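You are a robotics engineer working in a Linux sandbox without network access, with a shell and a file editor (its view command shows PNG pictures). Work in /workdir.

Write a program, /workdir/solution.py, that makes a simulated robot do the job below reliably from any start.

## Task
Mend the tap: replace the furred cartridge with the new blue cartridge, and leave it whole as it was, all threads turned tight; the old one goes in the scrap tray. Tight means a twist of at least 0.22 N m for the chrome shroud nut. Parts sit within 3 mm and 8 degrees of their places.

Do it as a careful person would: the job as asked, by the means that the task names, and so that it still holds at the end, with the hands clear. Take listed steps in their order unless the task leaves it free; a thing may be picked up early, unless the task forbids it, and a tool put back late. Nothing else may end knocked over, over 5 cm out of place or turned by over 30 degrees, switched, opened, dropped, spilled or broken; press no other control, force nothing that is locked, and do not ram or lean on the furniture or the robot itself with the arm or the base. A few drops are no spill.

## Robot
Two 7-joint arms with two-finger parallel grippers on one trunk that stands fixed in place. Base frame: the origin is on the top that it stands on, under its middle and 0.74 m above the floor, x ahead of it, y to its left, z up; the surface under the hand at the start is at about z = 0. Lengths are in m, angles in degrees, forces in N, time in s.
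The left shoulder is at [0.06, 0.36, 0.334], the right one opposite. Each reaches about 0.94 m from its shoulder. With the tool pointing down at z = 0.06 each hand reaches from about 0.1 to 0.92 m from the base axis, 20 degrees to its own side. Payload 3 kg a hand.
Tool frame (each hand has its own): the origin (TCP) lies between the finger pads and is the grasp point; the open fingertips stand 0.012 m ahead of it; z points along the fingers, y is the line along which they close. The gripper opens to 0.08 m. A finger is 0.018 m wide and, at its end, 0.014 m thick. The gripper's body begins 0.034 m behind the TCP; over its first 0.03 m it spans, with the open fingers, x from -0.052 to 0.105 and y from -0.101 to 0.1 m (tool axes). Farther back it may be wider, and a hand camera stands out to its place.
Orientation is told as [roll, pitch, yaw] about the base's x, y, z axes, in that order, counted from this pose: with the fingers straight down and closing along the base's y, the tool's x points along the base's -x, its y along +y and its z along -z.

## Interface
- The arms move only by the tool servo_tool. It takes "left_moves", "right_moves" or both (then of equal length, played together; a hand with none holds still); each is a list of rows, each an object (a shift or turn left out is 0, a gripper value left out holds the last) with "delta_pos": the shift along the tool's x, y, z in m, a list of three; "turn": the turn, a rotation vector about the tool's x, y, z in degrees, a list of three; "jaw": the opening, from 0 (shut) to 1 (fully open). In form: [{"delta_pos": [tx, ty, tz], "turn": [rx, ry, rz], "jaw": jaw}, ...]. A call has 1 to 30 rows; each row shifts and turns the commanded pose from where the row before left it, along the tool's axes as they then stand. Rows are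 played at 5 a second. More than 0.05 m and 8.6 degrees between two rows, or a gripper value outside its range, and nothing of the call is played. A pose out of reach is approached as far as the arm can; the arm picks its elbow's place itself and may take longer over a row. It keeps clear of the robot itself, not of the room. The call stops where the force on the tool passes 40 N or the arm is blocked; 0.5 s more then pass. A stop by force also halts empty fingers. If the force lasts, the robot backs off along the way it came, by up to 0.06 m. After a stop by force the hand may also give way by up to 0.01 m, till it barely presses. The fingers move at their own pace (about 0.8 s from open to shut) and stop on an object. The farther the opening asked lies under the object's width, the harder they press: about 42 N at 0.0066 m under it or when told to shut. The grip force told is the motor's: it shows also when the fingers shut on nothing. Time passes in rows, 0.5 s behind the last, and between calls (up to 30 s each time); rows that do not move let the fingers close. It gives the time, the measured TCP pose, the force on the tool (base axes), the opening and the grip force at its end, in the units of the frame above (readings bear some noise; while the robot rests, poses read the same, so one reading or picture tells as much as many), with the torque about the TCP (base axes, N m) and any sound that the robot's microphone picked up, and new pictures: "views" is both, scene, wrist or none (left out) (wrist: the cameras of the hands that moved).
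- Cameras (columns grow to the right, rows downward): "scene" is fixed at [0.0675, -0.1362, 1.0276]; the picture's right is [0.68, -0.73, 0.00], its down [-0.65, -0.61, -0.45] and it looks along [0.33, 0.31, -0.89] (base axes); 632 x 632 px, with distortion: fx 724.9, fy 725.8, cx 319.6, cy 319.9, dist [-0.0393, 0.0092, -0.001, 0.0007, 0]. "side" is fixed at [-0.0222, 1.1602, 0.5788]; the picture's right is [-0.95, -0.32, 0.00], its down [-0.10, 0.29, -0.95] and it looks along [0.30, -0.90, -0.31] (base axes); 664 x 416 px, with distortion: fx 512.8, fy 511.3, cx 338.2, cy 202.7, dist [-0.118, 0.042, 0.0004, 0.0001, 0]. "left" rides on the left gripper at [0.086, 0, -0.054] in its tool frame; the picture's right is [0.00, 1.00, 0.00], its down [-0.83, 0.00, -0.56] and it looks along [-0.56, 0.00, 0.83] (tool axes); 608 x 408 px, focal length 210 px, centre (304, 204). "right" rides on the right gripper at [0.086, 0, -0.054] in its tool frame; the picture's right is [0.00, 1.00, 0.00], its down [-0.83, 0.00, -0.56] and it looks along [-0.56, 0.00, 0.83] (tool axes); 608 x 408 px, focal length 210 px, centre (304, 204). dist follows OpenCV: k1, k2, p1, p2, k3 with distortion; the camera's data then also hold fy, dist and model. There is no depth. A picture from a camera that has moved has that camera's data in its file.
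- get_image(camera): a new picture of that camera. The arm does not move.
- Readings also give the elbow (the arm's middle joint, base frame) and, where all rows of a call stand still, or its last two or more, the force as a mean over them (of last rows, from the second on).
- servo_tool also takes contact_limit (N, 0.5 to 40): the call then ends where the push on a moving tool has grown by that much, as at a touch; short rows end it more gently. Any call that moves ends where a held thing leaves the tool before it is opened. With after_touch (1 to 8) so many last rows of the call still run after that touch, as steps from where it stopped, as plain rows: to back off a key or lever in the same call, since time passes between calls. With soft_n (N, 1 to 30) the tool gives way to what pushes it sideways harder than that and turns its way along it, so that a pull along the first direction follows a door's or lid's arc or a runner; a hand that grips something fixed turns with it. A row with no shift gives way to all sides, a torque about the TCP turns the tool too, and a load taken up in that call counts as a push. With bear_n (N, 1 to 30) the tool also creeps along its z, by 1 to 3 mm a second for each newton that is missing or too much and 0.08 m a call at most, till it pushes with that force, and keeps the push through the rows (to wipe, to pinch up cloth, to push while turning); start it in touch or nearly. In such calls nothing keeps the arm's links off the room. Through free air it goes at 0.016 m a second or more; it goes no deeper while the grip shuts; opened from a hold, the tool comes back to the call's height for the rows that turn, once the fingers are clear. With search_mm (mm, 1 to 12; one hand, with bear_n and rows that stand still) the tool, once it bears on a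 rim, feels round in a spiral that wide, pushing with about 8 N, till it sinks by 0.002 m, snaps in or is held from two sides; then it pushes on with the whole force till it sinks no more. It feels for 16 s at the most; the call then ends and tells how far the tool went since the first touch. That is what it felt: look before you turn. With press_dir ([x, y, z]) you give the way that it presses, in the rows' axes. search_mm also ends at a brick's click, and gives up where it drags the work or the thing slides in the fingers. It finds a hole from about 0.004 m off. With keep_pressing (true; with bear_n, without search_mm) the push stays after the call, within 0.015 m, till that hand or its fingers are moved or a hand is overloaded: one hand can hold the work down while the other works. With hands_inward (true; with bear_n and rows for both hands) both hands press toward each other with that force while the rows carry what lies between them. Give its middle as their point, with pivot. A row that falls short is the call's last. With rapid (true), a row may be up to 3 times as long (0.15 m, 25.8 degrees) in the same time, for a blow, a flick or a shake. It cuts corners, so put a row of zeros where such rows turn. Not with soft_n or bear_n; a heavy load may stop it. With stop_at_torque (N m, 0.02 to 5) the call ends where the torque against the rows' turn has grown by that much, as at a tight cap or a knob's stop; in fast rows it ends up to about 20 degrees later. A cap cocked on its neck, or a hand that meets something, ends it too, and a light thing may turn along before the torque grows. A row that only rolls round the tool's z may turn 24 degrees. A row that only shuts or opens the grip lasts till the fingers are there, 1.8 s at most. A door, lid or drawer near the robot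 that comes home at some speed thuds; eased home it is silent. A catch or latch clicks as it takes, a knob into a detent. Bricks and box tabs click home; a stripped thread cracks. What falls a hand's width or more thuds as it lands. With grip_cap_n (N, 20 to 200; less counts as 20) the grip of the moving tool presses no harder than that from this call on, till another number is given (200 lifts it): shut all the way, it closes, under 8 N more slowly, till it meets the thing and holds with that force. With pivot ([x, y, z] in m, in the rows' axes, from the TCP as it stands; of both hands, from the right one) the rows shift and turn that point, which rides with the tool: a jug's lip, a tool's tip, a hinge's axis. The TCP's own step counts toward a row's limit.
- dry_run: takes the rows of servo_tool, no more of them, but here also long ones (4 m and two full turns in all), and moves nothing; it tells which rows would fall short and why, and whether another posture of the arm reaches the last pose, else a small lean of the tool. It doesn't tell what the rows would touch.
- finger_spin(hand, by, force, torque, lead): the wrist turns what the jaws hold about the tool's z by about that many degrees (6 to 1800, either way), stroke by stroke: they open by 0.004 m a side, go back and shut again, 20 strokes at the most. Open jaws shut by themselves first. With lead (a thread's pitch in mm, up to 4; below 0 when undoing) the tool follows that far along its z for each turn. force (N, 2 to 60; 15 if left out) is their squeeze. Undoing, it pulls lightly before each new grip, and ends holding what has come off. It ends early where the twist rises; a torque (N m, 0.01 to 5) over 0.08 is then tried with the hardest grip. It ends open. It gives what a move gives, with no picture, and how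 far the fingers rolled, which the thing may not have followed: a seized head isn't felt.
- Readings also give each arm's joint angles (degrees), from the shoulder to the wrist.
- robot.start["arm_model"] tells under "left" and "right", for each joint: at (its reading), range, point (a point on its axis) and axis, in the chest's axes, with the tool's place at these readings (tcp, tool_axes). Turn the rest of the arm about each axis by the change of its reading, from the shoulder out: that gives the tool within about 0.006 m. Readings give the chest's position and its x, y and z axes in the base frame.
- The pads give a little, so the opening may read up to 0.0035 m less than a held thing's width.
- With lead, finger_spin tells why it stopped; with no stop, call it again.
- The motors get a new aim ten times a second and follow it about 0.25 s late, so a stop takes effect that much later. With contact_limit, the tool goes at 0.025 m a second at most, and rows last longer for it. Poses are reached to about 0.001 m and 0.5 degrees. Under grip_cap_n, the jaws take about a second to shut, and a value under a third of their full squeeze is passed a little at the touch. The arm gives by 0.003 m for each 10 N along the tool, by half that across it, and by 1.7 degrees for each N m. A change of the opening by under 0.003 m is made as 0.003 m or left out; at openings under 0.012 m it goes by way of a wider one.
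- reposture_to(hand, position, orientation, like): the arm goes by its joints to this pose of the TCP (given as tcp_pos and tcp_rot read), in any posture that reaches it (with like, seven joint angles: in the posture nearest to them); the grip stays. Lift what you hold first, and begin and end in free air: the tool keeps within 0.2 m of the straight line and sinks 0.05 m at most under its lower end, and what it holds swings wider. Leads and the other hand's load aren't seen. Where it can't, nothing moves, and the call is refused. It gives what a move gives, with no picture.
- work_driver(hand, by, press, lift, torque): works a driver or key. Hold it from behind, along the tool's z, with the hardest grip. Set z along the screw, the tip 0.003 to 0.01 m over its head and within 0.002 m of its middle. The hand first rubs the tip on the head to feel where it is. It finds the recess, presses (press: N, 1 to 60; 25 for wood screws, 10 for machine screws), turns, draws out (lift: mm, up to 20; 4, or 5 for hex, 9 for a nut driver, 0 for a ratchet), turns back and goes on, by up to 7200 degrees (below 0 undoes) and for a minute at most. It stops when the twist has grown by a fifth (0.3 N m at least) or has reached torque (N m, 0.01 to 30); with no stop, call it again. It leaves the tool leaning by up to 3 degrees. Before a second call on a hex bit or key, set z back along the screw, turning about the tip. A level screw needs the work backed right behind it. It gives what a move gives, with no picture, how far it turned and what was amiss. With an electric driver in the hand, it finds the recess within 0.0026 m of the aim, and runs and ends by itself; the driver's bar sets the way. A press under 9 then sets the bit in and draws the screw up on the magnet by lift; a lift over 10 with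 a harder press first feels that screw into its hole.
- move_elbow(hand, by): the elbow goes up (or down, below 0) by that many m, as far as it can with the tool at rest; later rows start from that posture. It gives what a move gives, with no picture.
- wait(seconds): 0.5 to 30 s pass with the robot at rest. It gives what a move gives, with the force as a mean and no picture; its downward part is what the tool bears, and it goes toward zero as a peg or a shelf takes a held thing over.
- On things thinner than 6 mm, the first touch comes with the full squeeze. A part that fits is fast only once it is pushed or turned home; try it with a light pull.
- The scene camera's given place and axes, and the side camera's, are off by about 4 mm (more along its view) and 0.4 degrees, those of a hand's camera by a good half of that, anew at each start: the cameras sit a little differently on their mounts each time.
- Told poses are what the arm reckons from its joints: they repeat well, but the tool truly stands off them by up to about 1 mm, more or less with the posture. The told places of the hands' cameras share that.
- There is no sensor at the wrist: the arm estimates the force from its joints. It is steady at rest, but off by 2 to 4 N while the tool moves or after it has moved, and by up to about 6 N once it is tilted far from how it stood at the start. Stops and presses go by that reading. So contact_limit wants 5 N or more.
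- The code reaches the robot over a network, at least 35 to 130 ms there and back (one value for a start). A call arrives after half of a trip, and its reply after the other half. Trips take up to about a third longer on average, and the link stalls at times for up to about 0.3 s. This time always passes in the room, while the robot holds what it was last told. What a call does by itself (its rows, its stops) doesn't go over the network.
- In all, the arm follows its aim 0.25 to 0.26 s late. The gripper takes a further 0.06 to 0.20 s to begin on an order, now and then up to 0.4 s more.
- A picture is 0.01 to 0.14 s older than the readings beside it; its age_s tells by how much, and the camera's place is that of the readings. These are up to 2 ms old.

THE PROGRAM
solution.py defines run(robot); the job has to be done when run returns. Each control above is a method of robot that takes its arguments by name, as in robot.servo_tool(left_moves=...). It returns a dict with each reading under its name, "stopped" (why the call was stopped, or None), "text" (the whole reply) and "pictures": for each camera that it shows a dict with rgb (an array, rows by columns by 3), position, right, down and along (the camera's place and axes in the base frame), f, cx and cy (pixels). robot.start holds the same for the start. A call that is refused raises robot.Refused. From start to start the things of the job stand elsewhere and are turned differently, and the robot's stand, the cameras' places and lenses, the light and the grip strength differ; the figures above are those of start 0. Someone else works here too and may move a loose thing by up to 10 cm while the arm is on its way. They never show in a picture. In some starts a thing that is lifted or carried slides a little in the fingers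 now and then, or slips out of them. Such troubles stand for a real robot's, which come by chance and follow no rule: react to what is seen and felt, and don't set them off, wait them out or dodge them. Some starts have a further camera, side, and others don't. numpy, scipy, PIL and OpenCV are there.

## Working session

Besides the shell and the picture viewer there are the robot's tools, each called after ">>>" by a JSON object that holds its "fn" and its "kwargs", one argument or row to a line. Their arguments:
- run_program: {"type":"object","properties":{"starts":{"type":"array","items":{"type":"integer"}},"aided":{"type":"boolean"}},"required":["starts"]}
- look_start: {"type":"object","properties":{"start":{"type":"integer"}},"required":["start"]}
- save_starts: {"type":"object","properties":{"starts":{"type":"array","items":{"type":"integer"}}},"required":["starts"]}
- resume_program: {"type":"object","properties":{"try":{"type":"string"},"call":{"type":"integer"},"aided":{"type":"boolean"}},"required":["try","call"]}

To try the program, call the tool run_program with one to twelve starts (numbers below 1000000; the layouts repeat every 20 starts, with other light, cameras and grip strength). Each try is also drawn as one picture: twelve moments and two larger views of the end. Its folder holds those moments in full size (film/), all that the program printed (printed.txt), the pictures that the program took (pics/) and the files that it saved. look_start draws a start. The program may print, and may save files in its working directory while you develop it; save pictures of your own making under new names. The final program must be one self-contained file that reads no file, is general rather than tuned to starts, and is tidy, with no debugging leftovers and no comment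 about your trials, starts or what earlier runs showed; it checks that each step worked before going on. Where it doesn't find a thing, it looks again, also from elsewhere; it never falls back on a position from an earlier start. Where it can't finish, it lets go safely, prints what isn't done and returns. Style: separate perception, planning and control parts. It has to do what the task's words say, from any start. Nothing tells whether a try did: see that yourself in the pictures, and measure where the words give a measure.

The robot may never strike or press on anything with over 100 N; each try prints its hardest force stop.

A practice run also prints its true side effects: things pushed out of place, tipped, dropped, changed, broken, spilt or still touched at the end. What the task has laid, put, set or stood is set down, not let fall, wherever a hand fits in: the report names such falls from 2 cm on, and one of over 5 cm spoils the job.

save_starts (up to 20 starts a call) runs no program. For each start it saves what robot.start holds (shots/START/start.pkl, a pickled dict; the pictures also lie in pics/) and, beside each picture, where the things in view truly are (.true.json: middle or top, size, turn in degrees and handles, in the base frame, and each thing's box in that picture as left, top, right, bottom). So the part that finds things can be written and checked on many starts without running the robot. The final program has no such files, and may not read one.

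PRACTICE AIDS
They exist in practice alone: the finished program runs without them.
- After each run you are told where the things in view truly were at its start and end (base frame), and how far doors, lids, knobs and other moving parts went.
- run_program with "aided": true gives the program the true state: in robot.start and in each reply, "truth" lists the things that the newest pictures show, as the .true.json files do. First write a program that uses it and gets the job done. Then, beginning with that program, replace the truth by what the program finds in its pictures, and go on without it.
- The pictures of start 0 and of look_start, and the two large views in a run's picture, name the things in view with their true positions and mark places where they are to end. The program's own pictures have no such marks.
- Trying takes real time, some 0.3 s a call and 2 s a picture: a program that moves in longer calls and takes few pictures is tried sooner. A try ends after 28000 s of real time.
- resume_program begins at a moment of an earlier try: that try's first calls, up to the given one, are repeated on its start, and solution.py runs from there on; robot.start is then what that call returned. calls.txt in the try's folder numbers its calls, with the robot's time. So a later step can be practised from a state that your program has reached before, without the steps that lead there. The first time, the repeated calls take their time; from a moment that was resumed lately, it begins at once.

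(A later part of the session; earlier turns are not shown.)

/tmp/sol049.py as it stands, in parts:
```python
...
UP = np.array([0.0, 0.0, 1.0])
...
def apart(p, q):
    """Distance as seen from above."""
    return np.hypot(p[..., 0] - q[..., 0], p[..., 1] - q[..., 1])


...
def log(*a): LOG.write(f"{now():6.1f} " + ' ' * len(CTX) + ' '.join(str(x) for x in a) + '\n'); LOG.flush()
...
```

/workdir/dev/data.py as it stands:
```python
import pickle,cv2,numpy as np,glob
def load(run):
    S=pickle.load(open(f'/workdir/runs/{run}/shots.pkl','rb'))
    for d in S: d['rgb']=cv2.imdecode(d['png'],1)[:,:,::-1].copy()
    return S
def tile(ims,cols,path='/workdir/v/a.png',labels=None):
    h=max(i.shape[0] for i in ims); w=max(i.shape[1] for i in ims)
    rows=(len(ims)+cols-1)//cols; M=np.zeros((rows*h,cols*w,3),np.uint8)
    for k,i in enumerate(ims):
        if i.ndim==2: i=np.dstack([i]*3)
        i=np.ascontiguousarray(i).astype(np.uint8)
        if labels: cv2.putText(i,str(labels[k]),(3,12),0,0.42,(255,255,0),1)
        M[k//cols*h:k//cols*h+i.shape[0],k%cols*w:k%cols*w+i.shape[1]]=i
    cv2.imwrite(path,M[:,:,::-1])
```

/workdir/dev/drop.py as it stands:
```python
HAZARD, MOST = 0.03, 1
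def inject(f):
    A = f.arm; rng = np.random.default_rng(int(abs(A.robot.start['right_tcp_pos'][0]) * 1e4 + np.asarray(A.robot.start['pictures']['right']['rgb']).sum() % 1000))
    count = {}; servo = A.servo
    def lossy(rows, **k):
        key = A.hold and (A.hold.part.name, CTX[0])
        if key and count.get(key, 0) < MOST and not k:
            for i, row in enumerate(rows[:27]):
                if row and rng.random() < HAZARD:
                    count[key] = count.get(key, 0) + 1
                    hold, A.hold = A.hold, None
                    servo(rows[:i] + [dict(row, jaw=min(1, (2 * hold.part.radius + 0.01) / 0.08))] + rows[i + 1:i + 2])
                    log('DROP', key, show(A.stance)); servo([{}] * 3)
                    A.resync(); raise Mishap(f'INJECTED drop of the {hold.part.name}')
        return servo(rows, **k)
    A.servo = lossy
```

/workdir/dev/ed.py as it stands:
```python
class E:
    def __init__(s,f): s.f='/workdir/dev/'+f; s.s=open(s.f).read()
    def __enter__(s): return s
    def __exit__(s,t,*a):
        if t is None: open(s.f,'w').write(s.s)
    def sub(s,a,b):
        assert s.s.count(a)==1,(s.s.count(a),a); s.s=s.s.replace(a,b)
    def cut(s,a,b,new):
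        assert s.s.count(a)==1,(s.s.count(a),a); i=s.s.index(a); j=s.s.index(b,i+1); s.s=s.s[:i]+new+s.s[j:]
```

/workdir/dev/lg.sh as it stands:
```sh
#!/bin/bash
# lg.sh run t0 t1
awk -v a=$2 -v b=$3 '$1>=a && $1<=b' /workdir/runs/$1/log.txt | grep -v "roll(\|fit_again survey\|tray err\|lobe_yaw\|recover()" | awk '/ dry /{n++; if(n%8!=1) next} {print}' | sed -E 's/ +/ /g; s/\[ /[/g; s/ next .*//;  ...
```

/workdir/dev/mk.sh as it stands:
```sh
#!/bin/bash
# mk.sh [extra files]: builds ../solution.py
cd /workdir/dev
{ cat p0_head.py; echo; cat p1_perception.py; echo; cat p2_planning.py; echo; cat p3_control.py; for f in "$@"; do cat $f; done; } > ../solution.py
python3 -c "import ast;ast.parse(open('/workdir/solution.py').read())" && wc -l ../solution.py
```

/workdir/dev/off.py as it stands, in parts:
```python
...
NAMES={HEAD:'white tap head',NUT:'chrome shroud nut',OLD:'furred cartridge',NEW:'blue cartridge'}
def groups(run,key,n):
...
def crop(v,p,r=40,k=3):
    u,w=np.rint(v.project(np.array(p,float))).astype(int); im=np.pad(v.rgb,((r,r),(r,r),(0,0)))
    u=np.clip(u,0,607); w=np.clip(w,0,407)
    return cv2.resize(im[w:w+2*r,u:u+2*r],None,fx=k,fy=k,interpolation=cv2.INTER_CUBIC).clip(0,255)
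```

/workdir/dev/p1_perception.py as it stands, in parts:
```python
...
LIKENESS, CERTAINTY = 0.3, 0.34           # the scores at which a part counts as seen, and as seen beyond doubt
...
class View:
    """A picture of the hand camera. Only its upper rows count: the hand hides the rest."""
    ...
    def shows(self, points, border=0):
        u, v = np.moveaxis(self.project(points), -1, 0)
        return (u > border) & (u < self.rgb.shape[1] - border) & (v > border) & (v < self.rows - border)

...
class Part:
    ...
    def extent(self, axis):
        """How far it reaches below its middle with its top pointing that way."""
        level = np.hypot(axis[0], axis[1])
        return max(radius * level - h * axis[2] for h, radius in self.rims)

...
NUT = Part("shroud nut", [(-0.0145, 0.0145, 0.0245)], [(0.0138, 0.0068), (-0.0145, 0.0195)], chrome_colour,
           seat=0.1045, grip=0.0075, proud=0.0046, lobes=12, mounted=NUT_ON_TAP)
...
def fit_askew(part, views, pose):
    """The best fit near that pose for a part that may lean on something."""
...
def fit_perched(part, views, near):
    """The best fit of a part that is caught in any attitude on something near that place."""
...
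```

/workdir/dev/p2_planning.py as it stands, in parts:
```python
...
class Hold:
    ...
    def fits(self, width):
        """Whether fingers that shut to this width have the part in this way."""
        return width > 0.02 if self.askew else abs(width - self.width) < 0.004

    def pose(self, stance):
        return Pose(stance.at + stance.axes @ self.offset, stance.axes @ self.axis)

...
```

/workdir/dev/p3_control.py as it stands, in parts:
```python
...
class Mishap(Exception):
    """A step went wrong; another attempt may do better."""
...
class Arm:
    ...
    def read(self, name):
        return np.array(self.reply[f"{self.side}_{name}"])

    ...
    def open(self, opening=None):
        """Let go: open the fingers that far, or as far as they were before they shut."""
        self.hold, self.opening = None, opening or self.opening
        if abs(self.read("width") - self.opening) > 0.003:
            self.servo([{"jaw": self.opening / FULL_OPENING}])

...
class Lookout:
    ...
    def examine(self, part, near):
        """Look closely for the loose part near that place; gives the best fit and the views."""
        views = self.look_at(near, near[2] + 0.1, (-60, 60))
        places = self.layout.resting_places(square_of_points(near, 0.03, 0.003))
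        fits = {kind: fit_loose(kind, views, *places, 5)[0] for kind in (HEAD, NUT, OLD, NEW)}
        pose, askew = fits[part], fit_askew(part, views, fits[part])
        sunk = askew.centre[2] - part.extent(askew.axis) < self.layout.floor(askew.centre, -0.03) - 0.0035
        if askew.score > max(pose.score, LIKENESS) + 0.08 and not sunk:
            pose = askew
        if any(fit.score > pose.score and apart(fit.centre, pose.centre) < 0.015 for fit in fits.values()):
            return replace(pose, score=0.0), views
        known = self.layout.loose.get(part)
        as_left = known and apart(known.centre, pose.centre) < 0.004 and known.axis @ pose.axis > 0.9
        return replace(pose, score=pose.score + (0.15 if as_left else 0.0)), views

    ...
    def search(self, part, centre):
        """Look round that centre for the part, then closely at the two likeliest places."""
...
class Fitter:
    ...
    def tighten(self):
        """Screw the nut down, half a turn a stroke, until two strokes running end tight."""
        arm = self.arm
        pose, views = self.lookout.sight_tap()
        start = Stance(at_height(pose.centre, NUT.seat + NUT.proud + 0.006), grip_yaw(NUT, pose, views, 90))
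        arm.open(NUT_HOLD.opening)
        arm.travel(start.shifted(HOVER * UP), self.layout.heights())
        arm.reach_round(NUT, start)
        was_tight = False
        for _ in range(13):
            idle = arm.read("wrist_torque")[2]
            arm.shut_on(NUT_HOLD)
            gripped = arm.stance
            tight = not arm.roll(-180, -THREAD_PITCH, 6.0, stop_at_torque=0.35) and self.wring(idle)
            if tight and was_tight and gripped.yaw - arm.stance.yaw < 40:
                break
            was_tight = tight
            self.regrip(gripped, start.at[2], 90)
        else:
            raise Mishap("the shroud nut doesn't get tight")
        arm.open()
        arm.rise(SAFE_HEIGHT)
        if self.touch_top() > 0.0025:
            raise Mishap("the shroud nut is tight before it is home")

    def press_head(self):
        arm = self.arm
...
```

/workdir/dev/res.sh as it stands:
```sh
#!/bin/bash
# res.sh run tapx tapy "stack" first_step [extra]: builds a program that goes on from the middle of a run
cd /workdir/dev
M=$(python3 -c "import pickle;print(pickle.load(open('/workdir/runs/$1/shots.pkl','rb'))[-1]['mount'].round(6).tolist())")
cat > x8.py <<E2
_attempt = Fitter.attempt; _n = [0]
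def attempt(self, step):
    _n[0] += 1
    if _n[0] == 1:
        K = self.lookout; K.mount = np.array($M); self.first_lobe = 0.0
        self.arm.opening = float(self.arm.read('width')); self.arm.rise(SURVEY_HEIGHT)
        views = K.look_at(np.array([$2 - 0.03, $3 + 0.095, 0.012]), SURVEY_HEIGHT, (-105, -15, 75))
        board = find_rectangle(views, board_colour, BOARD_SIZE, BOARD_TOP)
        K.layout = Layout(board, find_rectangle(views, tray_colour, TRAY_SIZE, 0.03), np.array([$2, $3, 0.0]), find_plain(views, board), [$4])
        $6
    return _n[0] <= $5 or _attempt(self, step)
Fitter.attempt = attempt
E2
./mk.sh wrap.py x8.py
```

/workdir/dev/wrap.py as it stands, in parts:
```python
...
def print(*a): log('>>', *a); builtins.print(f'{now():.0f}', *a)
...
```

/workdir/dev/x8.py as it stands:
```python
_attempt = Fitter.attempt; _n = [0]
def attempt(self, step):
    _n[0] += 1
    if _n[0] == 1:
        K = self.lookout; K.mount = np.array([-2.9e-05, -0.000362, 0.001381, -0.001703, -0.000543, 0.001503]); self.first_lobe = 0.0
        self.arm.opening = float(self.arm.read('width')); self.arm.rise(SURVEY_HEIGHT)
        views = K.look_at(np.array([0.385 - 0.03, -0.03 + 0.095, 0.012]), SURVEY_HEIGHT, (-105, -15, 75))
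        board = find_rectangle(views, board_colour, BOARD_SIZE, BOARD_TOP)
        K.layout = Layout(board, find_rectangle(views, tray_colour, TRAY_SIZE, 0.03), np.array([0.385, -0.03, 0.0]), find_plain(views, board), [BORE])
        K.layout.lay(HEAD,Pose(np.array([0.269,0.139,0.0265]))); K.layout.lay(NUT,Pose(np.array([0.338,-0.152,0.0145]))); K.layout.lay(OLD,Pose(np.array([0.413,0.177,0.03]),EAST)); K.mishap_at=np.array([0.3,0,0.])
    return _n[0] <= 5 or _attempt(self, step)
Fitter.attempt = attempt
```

View /workdir/runs/057_start207/film.png

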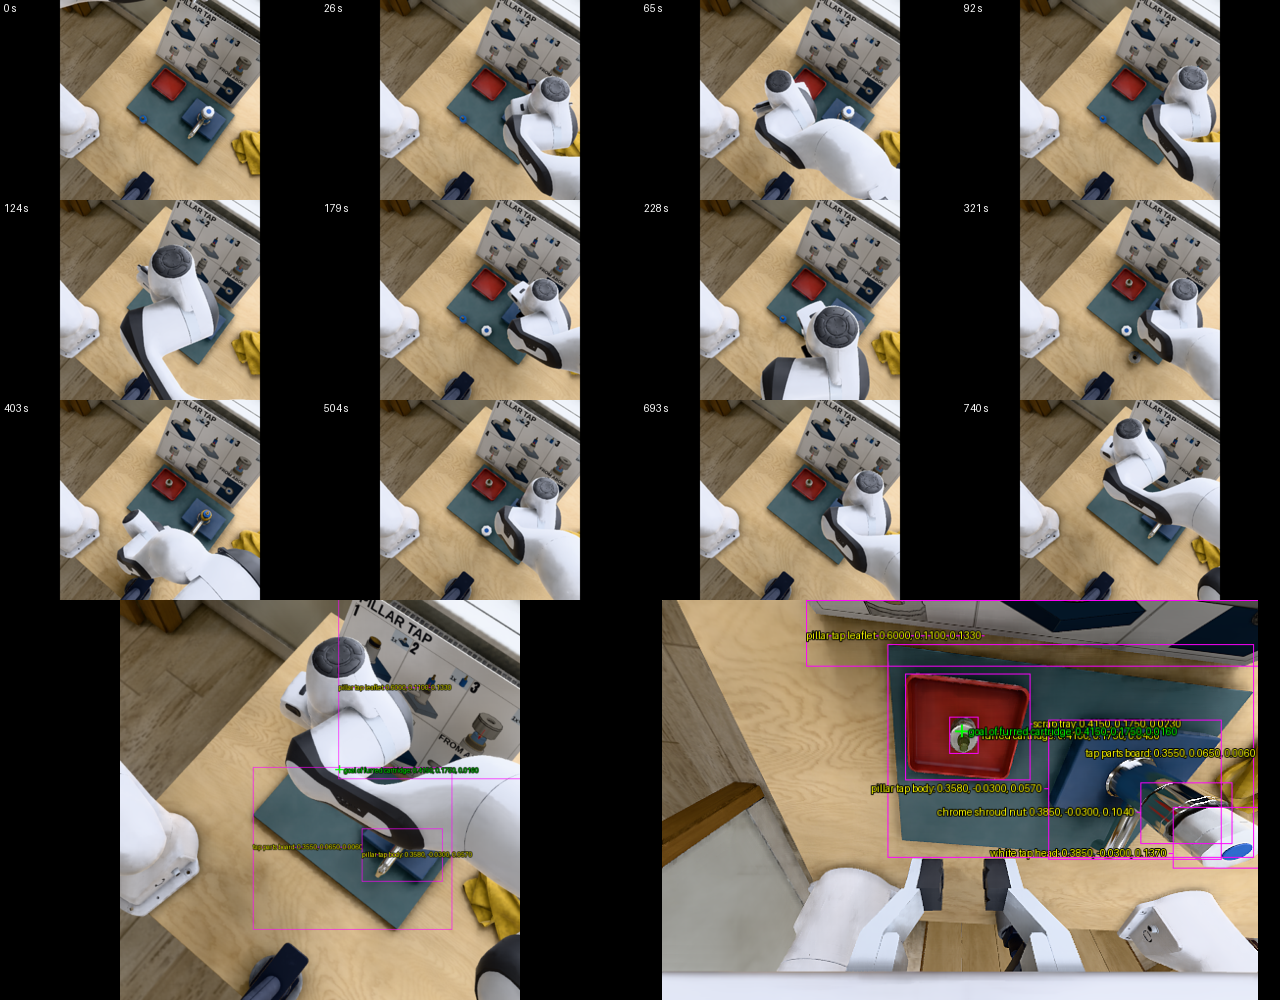

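```bash
cd /workdir/dev; ./py - <<'E'
from ed import *
with E('p3_control.py') as e:
    e.sub("""            raise Mishap("the shroud nut doesn't get tight")
        arm.open()
""","""            raise Mishap("the shroud nut doesn't get tight")
        twist = arm.read("wrist_torque")[2] - idle
        arm.open()
""")
    e.sub("""            raise Mishap("the shroud nut is tight before it is home")
""","""            raise Mishap("the shroud nut is tight before it is home")
        print(f"The shroud nut took a twist of {twist:.2f} N m.")
""")
E
./mk.sh wrap.py drop.py
```

```text
1730 ../solution.py
```

>>> {"fn": "run_program", "kwargs": {
  "starts": [92,88,150,159,152,157],
  "aided": true
}}

```text
start 92: the program ran to its end; ended at 873 s after 492 calls; force stops 0; side effects: none; picture: runs/058_start92/film.png
truly, at the start (base frame, m): blue cartridge middle [0.171, 0.087, 0.014], turned -94.0 degrees; chrome shroud nut middle [0.385, -0.03, 0.104], turned -90.0 degrees; white tap head middle [0.385, -0.03, 0.137], turned -90.0 degrees; scrap top [0.382, 0.155, 0.016], turned -13.0 degrees; pillar tap leaflet middle [0.605, 0.09, 0.133], turned -90.0 degrees; yellow t-shirt middle [0.437, -0.295, 0.022], its own corners (two of the hem, then the upper outer ends) [[0.386, -0.318, 0.003], [0.441, -0.289, 0.002], [0.469, -0.357, 0.001], [0.393, -0.18, 0.002]], the middle of its top edge [0.482, -0.26, 0.002], 22% lying open; pillar tap body middle [0.357, -0.03, 0.057], turned -90.0 degrees; scrap tray middle [0.382, 0.155, 0.023], turned -13.0 degrees
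truly, at the end (base frame, m): blue cartridge middle [0.385, -0.03, 0.108], turned -49.0 degrees; chrome shroud nut middle [0.385, -0.03, 0.104], turned 24.0 degrees; white tap head middle [0.385, -0.03, 0.137], turned -91.0 degrees; furred cartridge middle [0.382, 0.155, 0.046], turned -77.0 degrees; scrap top [0.382, 0.155, 0.016], turned -13.0 degrees; scrap tray middle [0.382, 0.155, 0.023], turned -13.0 degrees; tap parts board middle [0.355, 0.065, 0.006], turned -90.0 degrees; pillar tap body middle [0.357, -0.03, 0.057], turned -90.0 degrees; pillar tap leaflet middle [0.605, 0.09, 0.133], turned -90.0 degrees
112 Trying again: INJECTED drop of the blue cartridge.
330 Trying again: INJECTED drop of the shroud nut.
425 Trying again: INJECTED drop of the furred cartridge.
566 Trying again: INJECTED drop of the shroud nut.
776 The shroud nut took a twist of 1.30 N m.
873 The tap is mended.

start 88: the program ran to its end; ended at 1033 s after 585 calls; force stops 0; side effects: none; picture: runs/058_start88/film.png
truly, at the start (base frame, m): blue cartridge middle [0.267, 0.383, 0.042], turned -9.0 degrees; chrome shroud nut middle [0.385, 0.17, 0.104], turned -90.0 degrees; white tap head middle [0.385, 0.17, 0.137], turned -90.0 degrees; scrap top [0.415, 0.375, 0.016], turned -90.0 degrees; pillar tap leaflet middle [0.607, 0.277, 0.133], turned -87.0 degrees; pillar tap body middle [0.357, 0.17, 0.057], turned -90.0 degrees; yellow t-shirt middle [0.437, -0.095, 0.022], its own corners (two of the hem, then the upper outer ends) [[0.387, -0.118, 0.003], [0.441, -0.089, 0.002], [0.469, -0.157, 0.001], [0.393, 0.02, 0.002]], the middle of its top edge [0.482, -0.06, 0.002], 22% lying open; tap parts board middle [0.355, 0.265, 0.006], turned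 -90.0 degrees; scrap tray middle [0.415, 0.375, 0.023], turned -90.0 degrees
truly, at the end (base frame, m): blue cartridge middle [0.385, 0.17, 0.108], turned -24.0 degrees; chrome shroud nut middle [0.385, 0.17, 0.104], turned 9.0 degrees; white tap head middle [0.385, 0.17, 0.137], turned 180.0 degrees; furred cartridge middle [0.393, 0.347, 0.046], turned -100.0 degrees; scrap top [0.415, 0.375, 0.016], turned -90.0 degrees; scrap tray middle [0.415, 0.375, 0.023], turned -90.0 degrees; tap parts board middle [0.355, 0.265, 0.006], turned -90.0 degrees; pillar tap leaflet middle [0.607, 0.277, 0.133], turned -87.0 degrees; pillar tap body middle [0.357, 0.171, 0.057], turned -90.0 degrees
222 Trying again: INJECTED drop of the shroud nut.
327 Trying again: INJECTED drop of the furred cartridge.
431 Trying again: INJECTED drop of the blue cartridge.
548 Trying again: INJECTED drop of the shroud nut.
788 The shroud nut took a twist of 1.01 N m.
824 Trying again: INJECTED drop of the head.
1033 The tap is mended.

start 150: the program ran to its end; ended at 3119 s after 1667 calls; force stops 0; side effects: none; picture: runs/058_start150/film.png
truly, at the start (base frame, m): blue cartridge middle [0.222, 0.321, 0.042], turned -162.0 degrees; chrome shroud nut middle [0.335, 0.17, 0.104], turned -90.0 degrees; white tap head middle [0.335, 0.17, 0.137], turned -90.0 degrees; scrap top [0.365, 0.375, 0.016], turned -90.0 degrees; pillar tap leaflet middle [0.554, 0.272, 0.133], turned -91.0 degrees; yellow t-shirt middle [0.387, -0.095, 0.022], its own corners (two of the hem, then the upper outer ends) [[0.337, -0.118, 0.003], [0.391, -0.089, 0.002], [0.419, -0.157, 0.001], [0.343, 0.02, 0.002]], the middle of its top edge [0.432, -0.06, 0.002], 22%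 lying open; scrap tray middle [0.365, 0.375, 0.023], turned -90.0 degrees; east sash window middle [0.965, 0.15, 0.552], slid to 0.0 (shut 0.0, open 0.45)
truly, at the end (base frame, m): blue cartridge middle [0.19, 0.032, 0.03], turned -161.0 degrees; chrome shroud nut middle [0.264, 0.11, 0.04], turned 107.0 degrees; white tap head middle [0.213, 0.102, 0.027], turned -91.0 degrees; furred cartridge middle [0.335, 0.17, 0.108], turned -90.0 degrees; scrap top [0.365, 0.375, 0.016], turned -90.0 degrees; pillar tap body middle [0.307, 0.17, 0.057], turned -90.0 degrees; tap parts board middle [0.305, 0.265, 0.006], turned -90.0 degrees; pillar tap leaflet middle [0.554, 0.272, 0.133], turned -91.0 degrees; scrap tray middle [0.365, 0.375, 0.023], turned -90.0 degrees; yellow t-shirt middle [0.387, -0.095, 0.022], its own corners (two of the hem, then the upper outer ends) [[0.337, -0.118, 0.003], [0.391, -0.089, 0.002], [0.419, -0.157, 0.001], [0.343, 0.02, 0.002]], the middle of its top edge [0.432, -0.06, 0.002], 22% lying open
truly, parts that move: east sash window slides from 0 (shut) to 450 (open) mm: 0 at the start, 0 to 0 on the way, 0 at the end
81 Trying again: INJECTED drop of the blue cartridge.
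194 Trying again: INJECTED drop of the head.
354 Trying again: INJECTED drop of the shroud nut.
654 Trying again: the shroud nut isn't to be found.
928 Trying again: the shroud nut isn't to be found.
1252 Trying again: the shroud nut isn't to be found.
1539 Trying again: the shroud nut isn't to be found.
1850 Trying again: the shroud nut isn't to be found.
2178 Trying again: the shroud nut isn't to be found.
2499 Trying again: the shroud nut isn't to be found.
2810 Trying again: the shroud nut isn't to be found.
3119 Trying again: the shroud nut isn't to be found.
3119 Not done: take the shroud nut off; put the furred cartridge in the tray; put the blue cartridge in; put the shroud nut on; tighten the shroud nut; put the head on; press the head home; look the work over.

start 159: the program ran to its end; ended at 943 s after 570 calls; force stops 0; side effects: none; picture: runs/058_start159/film.png
truly, at the start (base frame, m): blue cartridge middle [0.182, 0.223, 0.042], turned -3.0 degrees; chrome shroud nut middle [0.335, 0.12, 0.104], turned -90.0 degrees; white tap head middle [0.335, 0.12, 0.137], turned -90.0 degrees; scrap top [0.365, 0.325, 0.016], turned -90.0 degrees; pillar tap leaflet middle [0.563, 0.234, 0.133], turned -87.0 degrees; pillar tap body middle [0.307, 0.12, 0.057], turned -90.0 degrees; yellow t-shirt middle [0.387, -0.145, 0.022], its own corners (two of the hem, then the upper outer ends) [[0.337, -0.168, 0.003], [0.391, -0.139, 0.002], [0.419, -0.207, 0.001], [0.343, -0.03, 0.002]], the middle of its top edge [0.432, -0.11, 0.002], 22% lying open; scrap tray middle [0.365, 0.325, 0.023], turned -90.0 degrees
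truly, at the end (base frame, m): blue cartridge middle [0.336, 0.12, 0.108], turned -61.0 degrees; chrome shroud nut middle [0.335, 0.12, 0.104], turned -171.0 degrees; white tap head middle [0.335, 0.12, 0.137], turned -91.0 degrees; furred cartridge middle [0.365, 0.325, 0.046], turned -84.0 degrees; scrap top [0.365, 0.325, 0.016], turned -90.0 degrees; scrap tray middle [0.365, 0.325, 0.023], turned -90.0 degrees; pillar tap leaflet middle [0.563, 0.234, 0.133], turned -87.0 degrees; tap parts board middle [0.305, 0.215, 0.006], turned -90.0 degrees; pillar tap body middle [0.307, 0.12, 0.057], turned -90.0 degrees
140 Trying again: INJECTED drop of the head.
392 Trying again: INJECTED drop of the blue cartridge.
585 Trying again: INJECTED drop of the shroud nut.
846 The shroud nut took a twist of 1.12 N m.
943 The tap is mended.

start 152: the program ran to its end; ended at 1110 s after 613 calls; force stops 0; side effects: none; picture: runs/058_start152/film.png
truly, at the start (base frame, m): blue cartridge middle [0.171, 0.087, 0.014], turned -94.0 degrees; chrome shroud nut middle [0.385, -0.03, 0.104], turned -90.0 degrees; white tap head middle [0.385, -0.03, 0.137], turned -90.0 degrees; scrap top [0.382, 0.155, 0.016], turned -13.0 degrees; pillar tap leaflet middle [0.605, 0.09, 0.133], turned -90.0 degrees; pillar tap body middle [0.357, -0.03, 0.057], turned -90.0 degrees; yellow t-shirt middle [0.437, -0.295, 0.022], its own corners (two of the hem, then the upper outer ends) [[0.386, -0.318, 0.003], [0.441, -0.289, 0.002], [0.469, -0.357, 0.001], [0.393, -0.18, 0.002]], the middle of its top edge [0.482, -0.26, 0.002], 22% lying open; scrap tray middle [0.382, 0.155, 0.023], turned -13.0 degrees
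truly, at the end (base frame, m): blue cartridge middle [0.385, -0.031, 0.108], turned -146.0 degrees; chrome shroud nut middle [0.385, -0.031, 0.104], turned 177.0 degrees; white tap head middle [0.385, -0.031, 0.137], turned -91.0 degrees; furred cartridge middle [0.383, 0.156, 0.046], turned -84.0 degrees; scrap top [0.382, 0.155, 0.016], turned -13.0 degrees; scrap tray middle [0.382, 0.155, 0.023], turned -13.0 degrees; tap parts board middle [0.355, 0.065, 0.006], turned -90.0 degrees; pillar tap leaflet middle [0.605, 0.09, 0.133], turned -90.0 degrees; pillar tap body middle [0.357, -0.031, 0.057], turned -90.0 degrees
113 Trying again: INJECTED drop of the blue cartridge.
191 Trying again: INJECTED drop of the head.
441 Trying again: INJECTED drop of the shroud nut.
552 Trying again: INJECTED drop of the furred cartridge.
610 Trying again: the furred cartridge slipped out of the fingers.
724 Trying again: INJECTED drop of the blue cartridge.
998 The shroud nut took a twist of 1.01 N m.
1110 The tap is mended.

start 157: the program ran to its end; ended at 732 s after 413 calls; force stops 0; side effects: none; picture: runs/058_start157/film.png
truly, at the start (base frame, m): blue cartridge middle [0.285, 0.075, 0.042], turned -4.0 degrees; chrome shroud nut middle [0.385, -0.03, 0.104], turned -90.0 degrees; white tap head middle [0.385, -0.03, 0.137], turned -90.0 degrees; scrap top [0.415, 0.175, 0.016], turned -90.0 degrees; scrap tray middle [0.415, 0.175, 0.023], turned -90.0 degrees; pillar tap leaflet middle [0.605, 0.09, 0.133], turned -90.0 degrees; tap parts board middle [0.355, 0.065, 0.006], turned -90.0 degrees; yellow t-shirt middle [0.437, -0.295, 0.022], its own corners (two of the hem, then the upper outer ends) [[0.386, -0.318, 0.003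], [0.441, -0.289, 0.002], [0.469, -0.357, 0.001], [0.393, -0.18, 0.002]], the middle of its top edge [0.482, -0.26, 0.002], 22% lying open; pillar tap body middle [0.357, -0.03, 0.057], turned -90.0 degrees
truly, at the end (base frame, m): blue cartridge middle [0.386, -0.031, 0.108], turned -21.0 degrees; chrome shroud nut middle [0.386, -0.031, 0.104], turned -1.0 degrees; white tap head middle [0.386, -0.031, 0.137], turned -90.0 degrees; furred cartridge middle [0.415, 0.174, 0.046], turned -79.0 degrees; scrap top [0.415, 0.175, 0.016], turned -90.0 degrees; scrap tray middle [0.415, 0.175, 0.023], turned -90.0 degrees; pillar tap leaflet middle [0.605, 0.09, 0.133], turned -90.0 degrees; tap parts board middle [0.355, 0.065, 0.006], turned -90.0 degrees; pillar tap body middle [0.358, -0.03, 0.057], turned -90.0 degrees
265 Trying again: INJECTED drop of the furred cartridge.
547 The shroud nut took a twist of 0.95 N m.
583 Trying again: INJECTED drop of the head.
732 The tap is mended.
```

```bash
cd /workdir/dev; ./lg.sh 058_start150 345 660 170 | grep -v reposture | head -40; ./py - <<'E'
from off import *
S=load('058_start150')
ims=[];lab=[]
for d in S:
    if 370<d['t']<660 and 'examine(' in d['tag']:
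        x=d['truth'].get(NAMES[NUT])
        if not x: continue
        v=View(d,S[-1]['mount']); c=np.array(x['centre'])
        if v.shows(c,10) and apart(v.place,c)<0.14: ims.append(crop(v,c,60,2).astype(np.uint8)); lab.append(f"{d['t']:.0f} t{x['tilt']}")
print(x,len(ims))
tile(ims[:8],4,labels=lab[:8])
E
```

```text
 351.0 set_down(<[134. 103. 22.] y198 t0>)
 351.0 note [257.7 144.2 188.8] ['heard: thud']
 352.9 DROP ('NUT', 'take_off(NUT)') <[257.7 144.2 188.8] y198 t1>
 354.1 >> Trying again: INJECTED drop of the NUT.
 357.2 take_off(NUT)
 387.9 fit_loose locate NUT at [263.1 110.8 36.5] lean 90 score 0.23 err [-0.9 0.8 -3.5] tilt 137
 400.7 fit_loose examine NUT at [261.7 114.5 26.5] lean 180 score 0.27 err [-2.3 4.5 -13.5] tilt 137
 410.2 fit_loose examine NUT at [273. 183.9 58.5] lean 90 score 0.23 err [9. 73.9 18.5] tilt 137
 426.1 fit_loose locate NUT at [265.6 100.6 36.5] lean 90 score 0.29 err [1.6 -9.4 -3.5] tilt 137
 439.3 fit_loose examine NUT at [262.5 99.7 36.5] lean 90 score 0.23 err [-1.5 -10.3 -3.5] tilt 137
 456.6 fit_loose locate NUT at [257. 108.6 26.5] lean 180 score 0.24 err [-7. -1.4 -13.5] tilt 137
 473.4 fit_loose examine NUT at [261.6 115.1 26.5] lean 180 score 0.27 err [-2.4 5.1 -13.5] tilt 137
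 482.9 fit_loose examine NUT at [182.3 197.1 36.5] lean 90 score 0.16 err [-81.7 87.1 -3.5] tilt 137
 499.4 fit_loose locate NUT at [470.5 183.2 24.5] lean 90 score 0.22 err [206.5 73.2 -15.5] tilt 137
 512.7 fit_loose examine NUT at [476.2 182.7 24.5] lean 90 score 0.26 err [212.2 72.7 -15.5] tilt 137
 524.0 fit_loose examine NUT at [470.9 306.7 24.5] lean 90 score 0.18 err [206.9 196.7 -15.5] tilt 137
 524.0 fit_askew examine NUT at [472.4 303.3 24.9] lean 98 score 0.26 err [208.4 193.3 -15.1] tilt 137 
 540.8 fit_loose locate NUT at [275.8 149. 36.5] lean 90 score 0.19 err [11.8 39. -3.5] tilt 137
 553.6 fit_loose examine head at [260.2 112.1 26.7] lean 180 score 0.26 err [47.2 10.1 -0.3] tilt 0
 553.6 fit_loose examine NUT at [259.7 111.7 26.5] lean 180 score 0.25 err [-4.3 1.7 -13.5] tilt 137
 570.6 fit_loose locate NUT at [295.5 -105.5 24.5] lean 90 score 0.17 err [31.5 -215.5 -15.5] tilt 137
 592.8 fit_loose locate NUT at [39. -280.2 24.5] lean 90 score 0.14 err [-225. -390.2 -15.5] tilt 137
 611.8 fit_loose locate NUT at [348.2 443.7 36.5] lean 90 score 0.22 err [84.2 333.7 -3.5] tilt 137
 611.8 note [336.5 375.7 299.3] ['right hand out of reach, approached as far as the arm can: row 3 (row 3: the arm is stretched; short by 0.009 m and 0.0 degrees)']
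 628.4 fit_loose examine NUT at [351.1 439.8 36.5] lean 90 score 0.07 err [87.1 329.8 -3.5] tilt 137
 628.4 fit_askew examine NUT at [350.2 441. 41.1] lean 80 score 0.20 err [86.2 331. 1.1] tilt 137 
 641.2 fit_loose examine NUT at [448.8 407.6 24.5] lean 90 score 0.21 err [184.8 297.6 -15.5] tilt 137
 641.2 fit_askew examine NUT at [449. 402.8 27.3] lean 94 score 0.28 err [185. 292.8 -12.7] tilt 137 
 653.9 fit_on_tap examine_tap NUT at [333.8 167.9 108.5] lean 0 score 0.14 err [69.8 57.9 68.5] tilt 137 
 653.9 fit_perched examine_tap NUT at [330.9 172.3 119.6] lean 103 score 0.26 err [66.9 62.3 79.6] tilt 137 [4.7s]
 653.9 >> Trying again: the NUT isn't to be found.
{'name': 'chrome shroud nut', 'centre': [0.264, 0.11, 0.04], 'size': [0.05, 0.05, 0.029], 'yaw': 107.0, 'tilt': 137, 'foot_top_z': [0.007, 0.072]} 12
```

View /workdir/v/a.png

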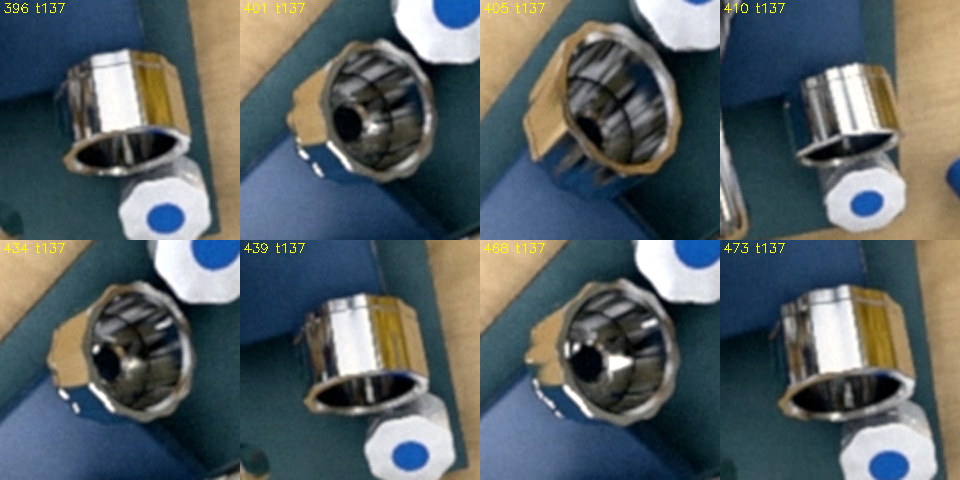

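```bash
cd /workdir/dev; cat > w12.py <<'E'
# all-attitude fit where the resting fit is doubtful
from off import *
import pickle,re
from multiprocessing import Pool
def work(run):
    out=[]
    L=[l for l in open(f'/workdir/runs/{run}/log.txt') if 'fit_loose examine' in l]
    for V,T,t,tag in groups(run,'examine(',2):
        part=[p for p in NAMES if p.name in tag.split('/')[-1]][0]
        ls=[l for l in L if t-0.05<=float(l.split()[0])<t+14 and part.name in l]
        if not ls: continue
        m=re.search(r'at \[([^\]]*)\] lean (\d+) score ([-0-9.]+)',ls[0]); c=np.array(m[1].split(),float)/1000; s=float(m[3])
        if not 0.18<s<CERTAINTY or len(out)>=9: continue
        p=fit_perched(part,V,c+0.008*UP)
        x=T.get(NAMES[part]); e=np.linalg.norm(p.centre-x['centre'])*1000 if x else 999
        out.append((run,round(t),part.name,s,round(p.score,2),round(p.lean),x and x['tilt'],round(e),round((p.centre[2]-part.extent(p.axis))*1000)))
    return out
runs=['058_start150']+[f.split('/')[-2] for f in sorted(glob.glob('/workdir/runs/05[0-4]*/shots.pkl'))]
with Pool(2) as P: R=sum(P.map(work,runs,1),[])
print(len(R))
print('true'); [print(r) for r in R if r[7]<12]
print('false',sum(r[7]>=12 for r in R)); [print(r) for r in sorted([r for r in R if r[7]>=12],key=lambda r:-r[4])[:14]]
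E
time ./py w12.py
```

```text
66
true
('058_start150', 396, 'shroud nut', 0.27, 0.44, 136, 137, 1, 11)
('058_start150', 434, 'shroud nut', 0.23, 0.43, 134, 137, 3, 10)
('058_start150', 468, 'shroud nut', 0.27, 0.44, 135, 137, 3, 9)
('058_start150', 548, 'shroud nut', 0.25, 0.45, 134, 137, 3, 9)
('058_start150', 714, 'shroud nut', 0.29, 0.43, 135, 137, 5, 7)
('050_start70', 810, 'shroud nut', 0.31, 0.26, 73, 90, 3, 0)
('050_start72', 539, 'shroud nut', 0.27, 0.47, 90, 90, 1, 10)
('050_start72', 616, 'shroud nut', 0.3, 0.42, 90, 90, 2, 9)
('050_start72', 654, 'shroud nut', 0.3, 0.45, 90, 90, 1, 7)
('050_start72', 682, 'shroud nut', 0.32, 0.49, 90, 90, 1, 8)
('051_start69', 607, 'shroud nut', 0.31, 0.35, 90, 90, 1, 2)
('051_start69', 645, 'shroud nut', 0.29, 0.33, 90, 90, 2, 2)
('051_start69', 654, 'shroud nut', 0.27, 0.32, 90, 90, 2, 2)
('051_start72', 463, 'furred cartridge', 0.21, 0.57, 70, 69, 1, 13)
('051_start74', 1061, 'shroud nut', 0.26, 0.32, 88, 90, 2, 1)
('051_start74', 1094, 'shroud nut', 0.26, 0.33, 88, 90, 2, 2)
('051_start75', 800, 'shroud nut', 0.25, 0.23, 72, 90, 3, -2)
('051_start75', 983, 'shroud nut', 0.33, 0.44, 87, 90, 1, 0)
('053_start76', 342, 'shroud nut', 0.33, 0.44, 15, 0, 6, -10)
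('053_start79', 379, 'shroud nut', 0.31, 0.39, 5, 0, 4, -5)
false 46
('051_start69', 1754, 'shroud nut', 0.28, 0.33, 88, 90, 224, -13)
('051_start69', 1526, 'shroud nut', 0.28, 0.32, 153, 90, 227, -13)
('050_start73', 416, 'shroud nut', 0.26, 0.31, 80, None, 999, -13)
('051_start69', 418, 'shroud nut', 0.24, 0.31, 126, 180, 71, 19)
('051_start70', 529, 'shroud nut', 0.3, 0.31, 90, 180, 431, -2)
('058_start150', 507, 'shroud nut', 0.26, 0.3, 88, 137, 225, -5)
('058_start150', 405, 'shroud nut', 0.23, 0.29, 90, 137, 78, 51)
('058_start150', 742, 'shroud nut', 0.21, 0.29, 95, 137, 279, 8)
('051_start70', 754, 'shroud nut', 0.29, 0.29, 90, 180, 431, 0)
('051_start70', 796, 'shroud nut', 0.27, 0.29, 104, 180, 431, 2)
('051_start74', 827, 'shroud nut', 0.2, 0.29, 115, 180, 88, -12)
('050_start73', 494, 'shroud nut', 0.26, 0.28, 78, None, 999, -7)
('058_start150', 633, 'shroud nut', 0.21, 0.27, 94, 137, 349, 1)
('050_start72', 550, 'shroud nut', 0.28, 0.27, 120, 90, 200, 29)
real	2m45.790s
user	5m21.081s
sys	0m3.773s
```

```bash
cd /workdir/dev; ./py - <<'E'
from ed import *
with E('p3_control.py') as e:
    e.sub("""        pose, askew = fits[part], fit_askew(part, views, fits[part])
""","""        pose, askew = fits[part], fit_askew(part, views, fits[part])
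        if 0.6 * LIKENESS < pose.score < CERTAINTY:
            askew = max(askew, fit_perched(part, views, pose.centre + 0.008 * UP), key=lambda fit: fit.score)
""")
E
awk '$2>350 && $2<362' ../runs/058_start150/calls.txt
./res.sh 058_start150 0.335 0.17 "BORE, OLD" 3 "K.layout.lay(HEAD, Pose(np.array([0.213, 0.102, 0.0265]))); K.layout.lay(NEW, Pose(np.array([0.19, 0.032, 0.03]))); K.mishap_at = np.array([0.258, 0.144, 0.19])"
```

```text
213 351.0 s servo_tool
214 351.3 s dry_run
215 352.9 s servo_tool
216 354.1 s servo_tool
217 355.0 s servo_tool
218 356.2 s servo_tool
219 357.2 s servo_tool
220 359.2 s servo_tool
221 361.6 s reposture_to
222 361.7 s dry_run
1728 ../solution.py
```

>>> {"fn": "resume_program", "kwargs": {
  "try": "058_start150",
  "call": 219,
  "aided": true
}}

```text
start 150: the program ran to its end; ended at 1674 s after 618 calls; force stops 0; side effects: none; picture: runs/059_start150/film.png
truly, at the start (base frame, m): blue cartridge middle [0.222, 0.321, 0.042], turned -162.0 degrees; chrome shroud nut middle [0.335, 0.17, 0.104], turned -90.0 degrees; white tap head middle [0.335, 0.17, 0.137], turned -90.0 degrees; scrap top [0.365, 0.375, 0.016], turned -90.0 degrees; pillar tap leaflet middle [0.554, 0.272, 0.133], turned -91.0 degrees; yellow t-shirt middle [0.387, -0.095, 0.022], its own corners (two of the hem, then the upper outer ends) [[0.337, -0.118, 0.003], [0.391, -0.089, 0.002], [0.419, -0.157, 0.001], [0.343, 0.02, 0.002]], the middle of its top edge [0.432, -0.06, 0.002], 22% lying open; scrap tray middle [0.365, 0.375, 0.023], turned -90.0 degrees; east sash window middle [0.965, 0.15, 0.552], slid to 0.0 (shut 0.0, open 0.45)
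truly, at the end (base frame, m): blue cartridge middle [0.334, 0.17, 0.108], turned -170.0 degrees; chrome shroud nut middle [0.211, 0.127, 0.027], turned 125.0 degrees; white tap head middle [0.16, 0.137, 0.021], turned -85.0 degrees; furred cartridge middle [0.346, 0.346, 0.046], turned -85.0 degrees; scrap top [0.365, 0.375, 0.016], turned -90.0 degrees; pillar tap body middle [0.307, 0.17, 0.057], turned -90.0 degrees; tap parts board middle [0.305, 0.265, 0.006], turned -90.0 degrees; yellow t-shirt middle [0.387, -0.095, 0.022], its own corners (two of the hem, then the upper outer ends) [[0.337, -0.118, 0.003], [0.391, -0.089, 0.002], [0.419, -0.157, 0.001], [0.343, 0.02, 0.002]], the middle of its top edge [0.432, -0.06, 0.002], 22% lying open; scrap tray middle [0.365, 0.375, 0.023], turned -90.0 degrees; pillar tap leaflet middle [0.554, 0.272, 0.133], turned -91.0 degrees
truly, parts that move: east sash window slides from 0 (shut) to 450 (open) mm: 0 at the start, 0 to 0 on the way, 0 at the end
956 Trying again: the fingers met something on their way to the shroud nut.
1293 Trying again: the shroud nut isn't where it was.
1368 Trying again: the fingers met something on their way to the shroud nut.
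1416 Trying again: the fingers met something on their way to the shroud nut.
1458 Trying again: the fingers met something on their way to the shroud nut.
1494 Trying again: the fingers met something on their way to the shroud nut.
1534 Trying again: the fingers met something on their way to the shroud nut.
1565 Trying again: the shroud nut can't be taken where it is.
1610 Trying again: the shroud nut can't be taken where it is.
1649 Trying again: the shroud nut can't be taken where it is.
1674 Not done: put the shroud nut on; tighten the shroud nut; put the head on; press the head home; look the work over.
```

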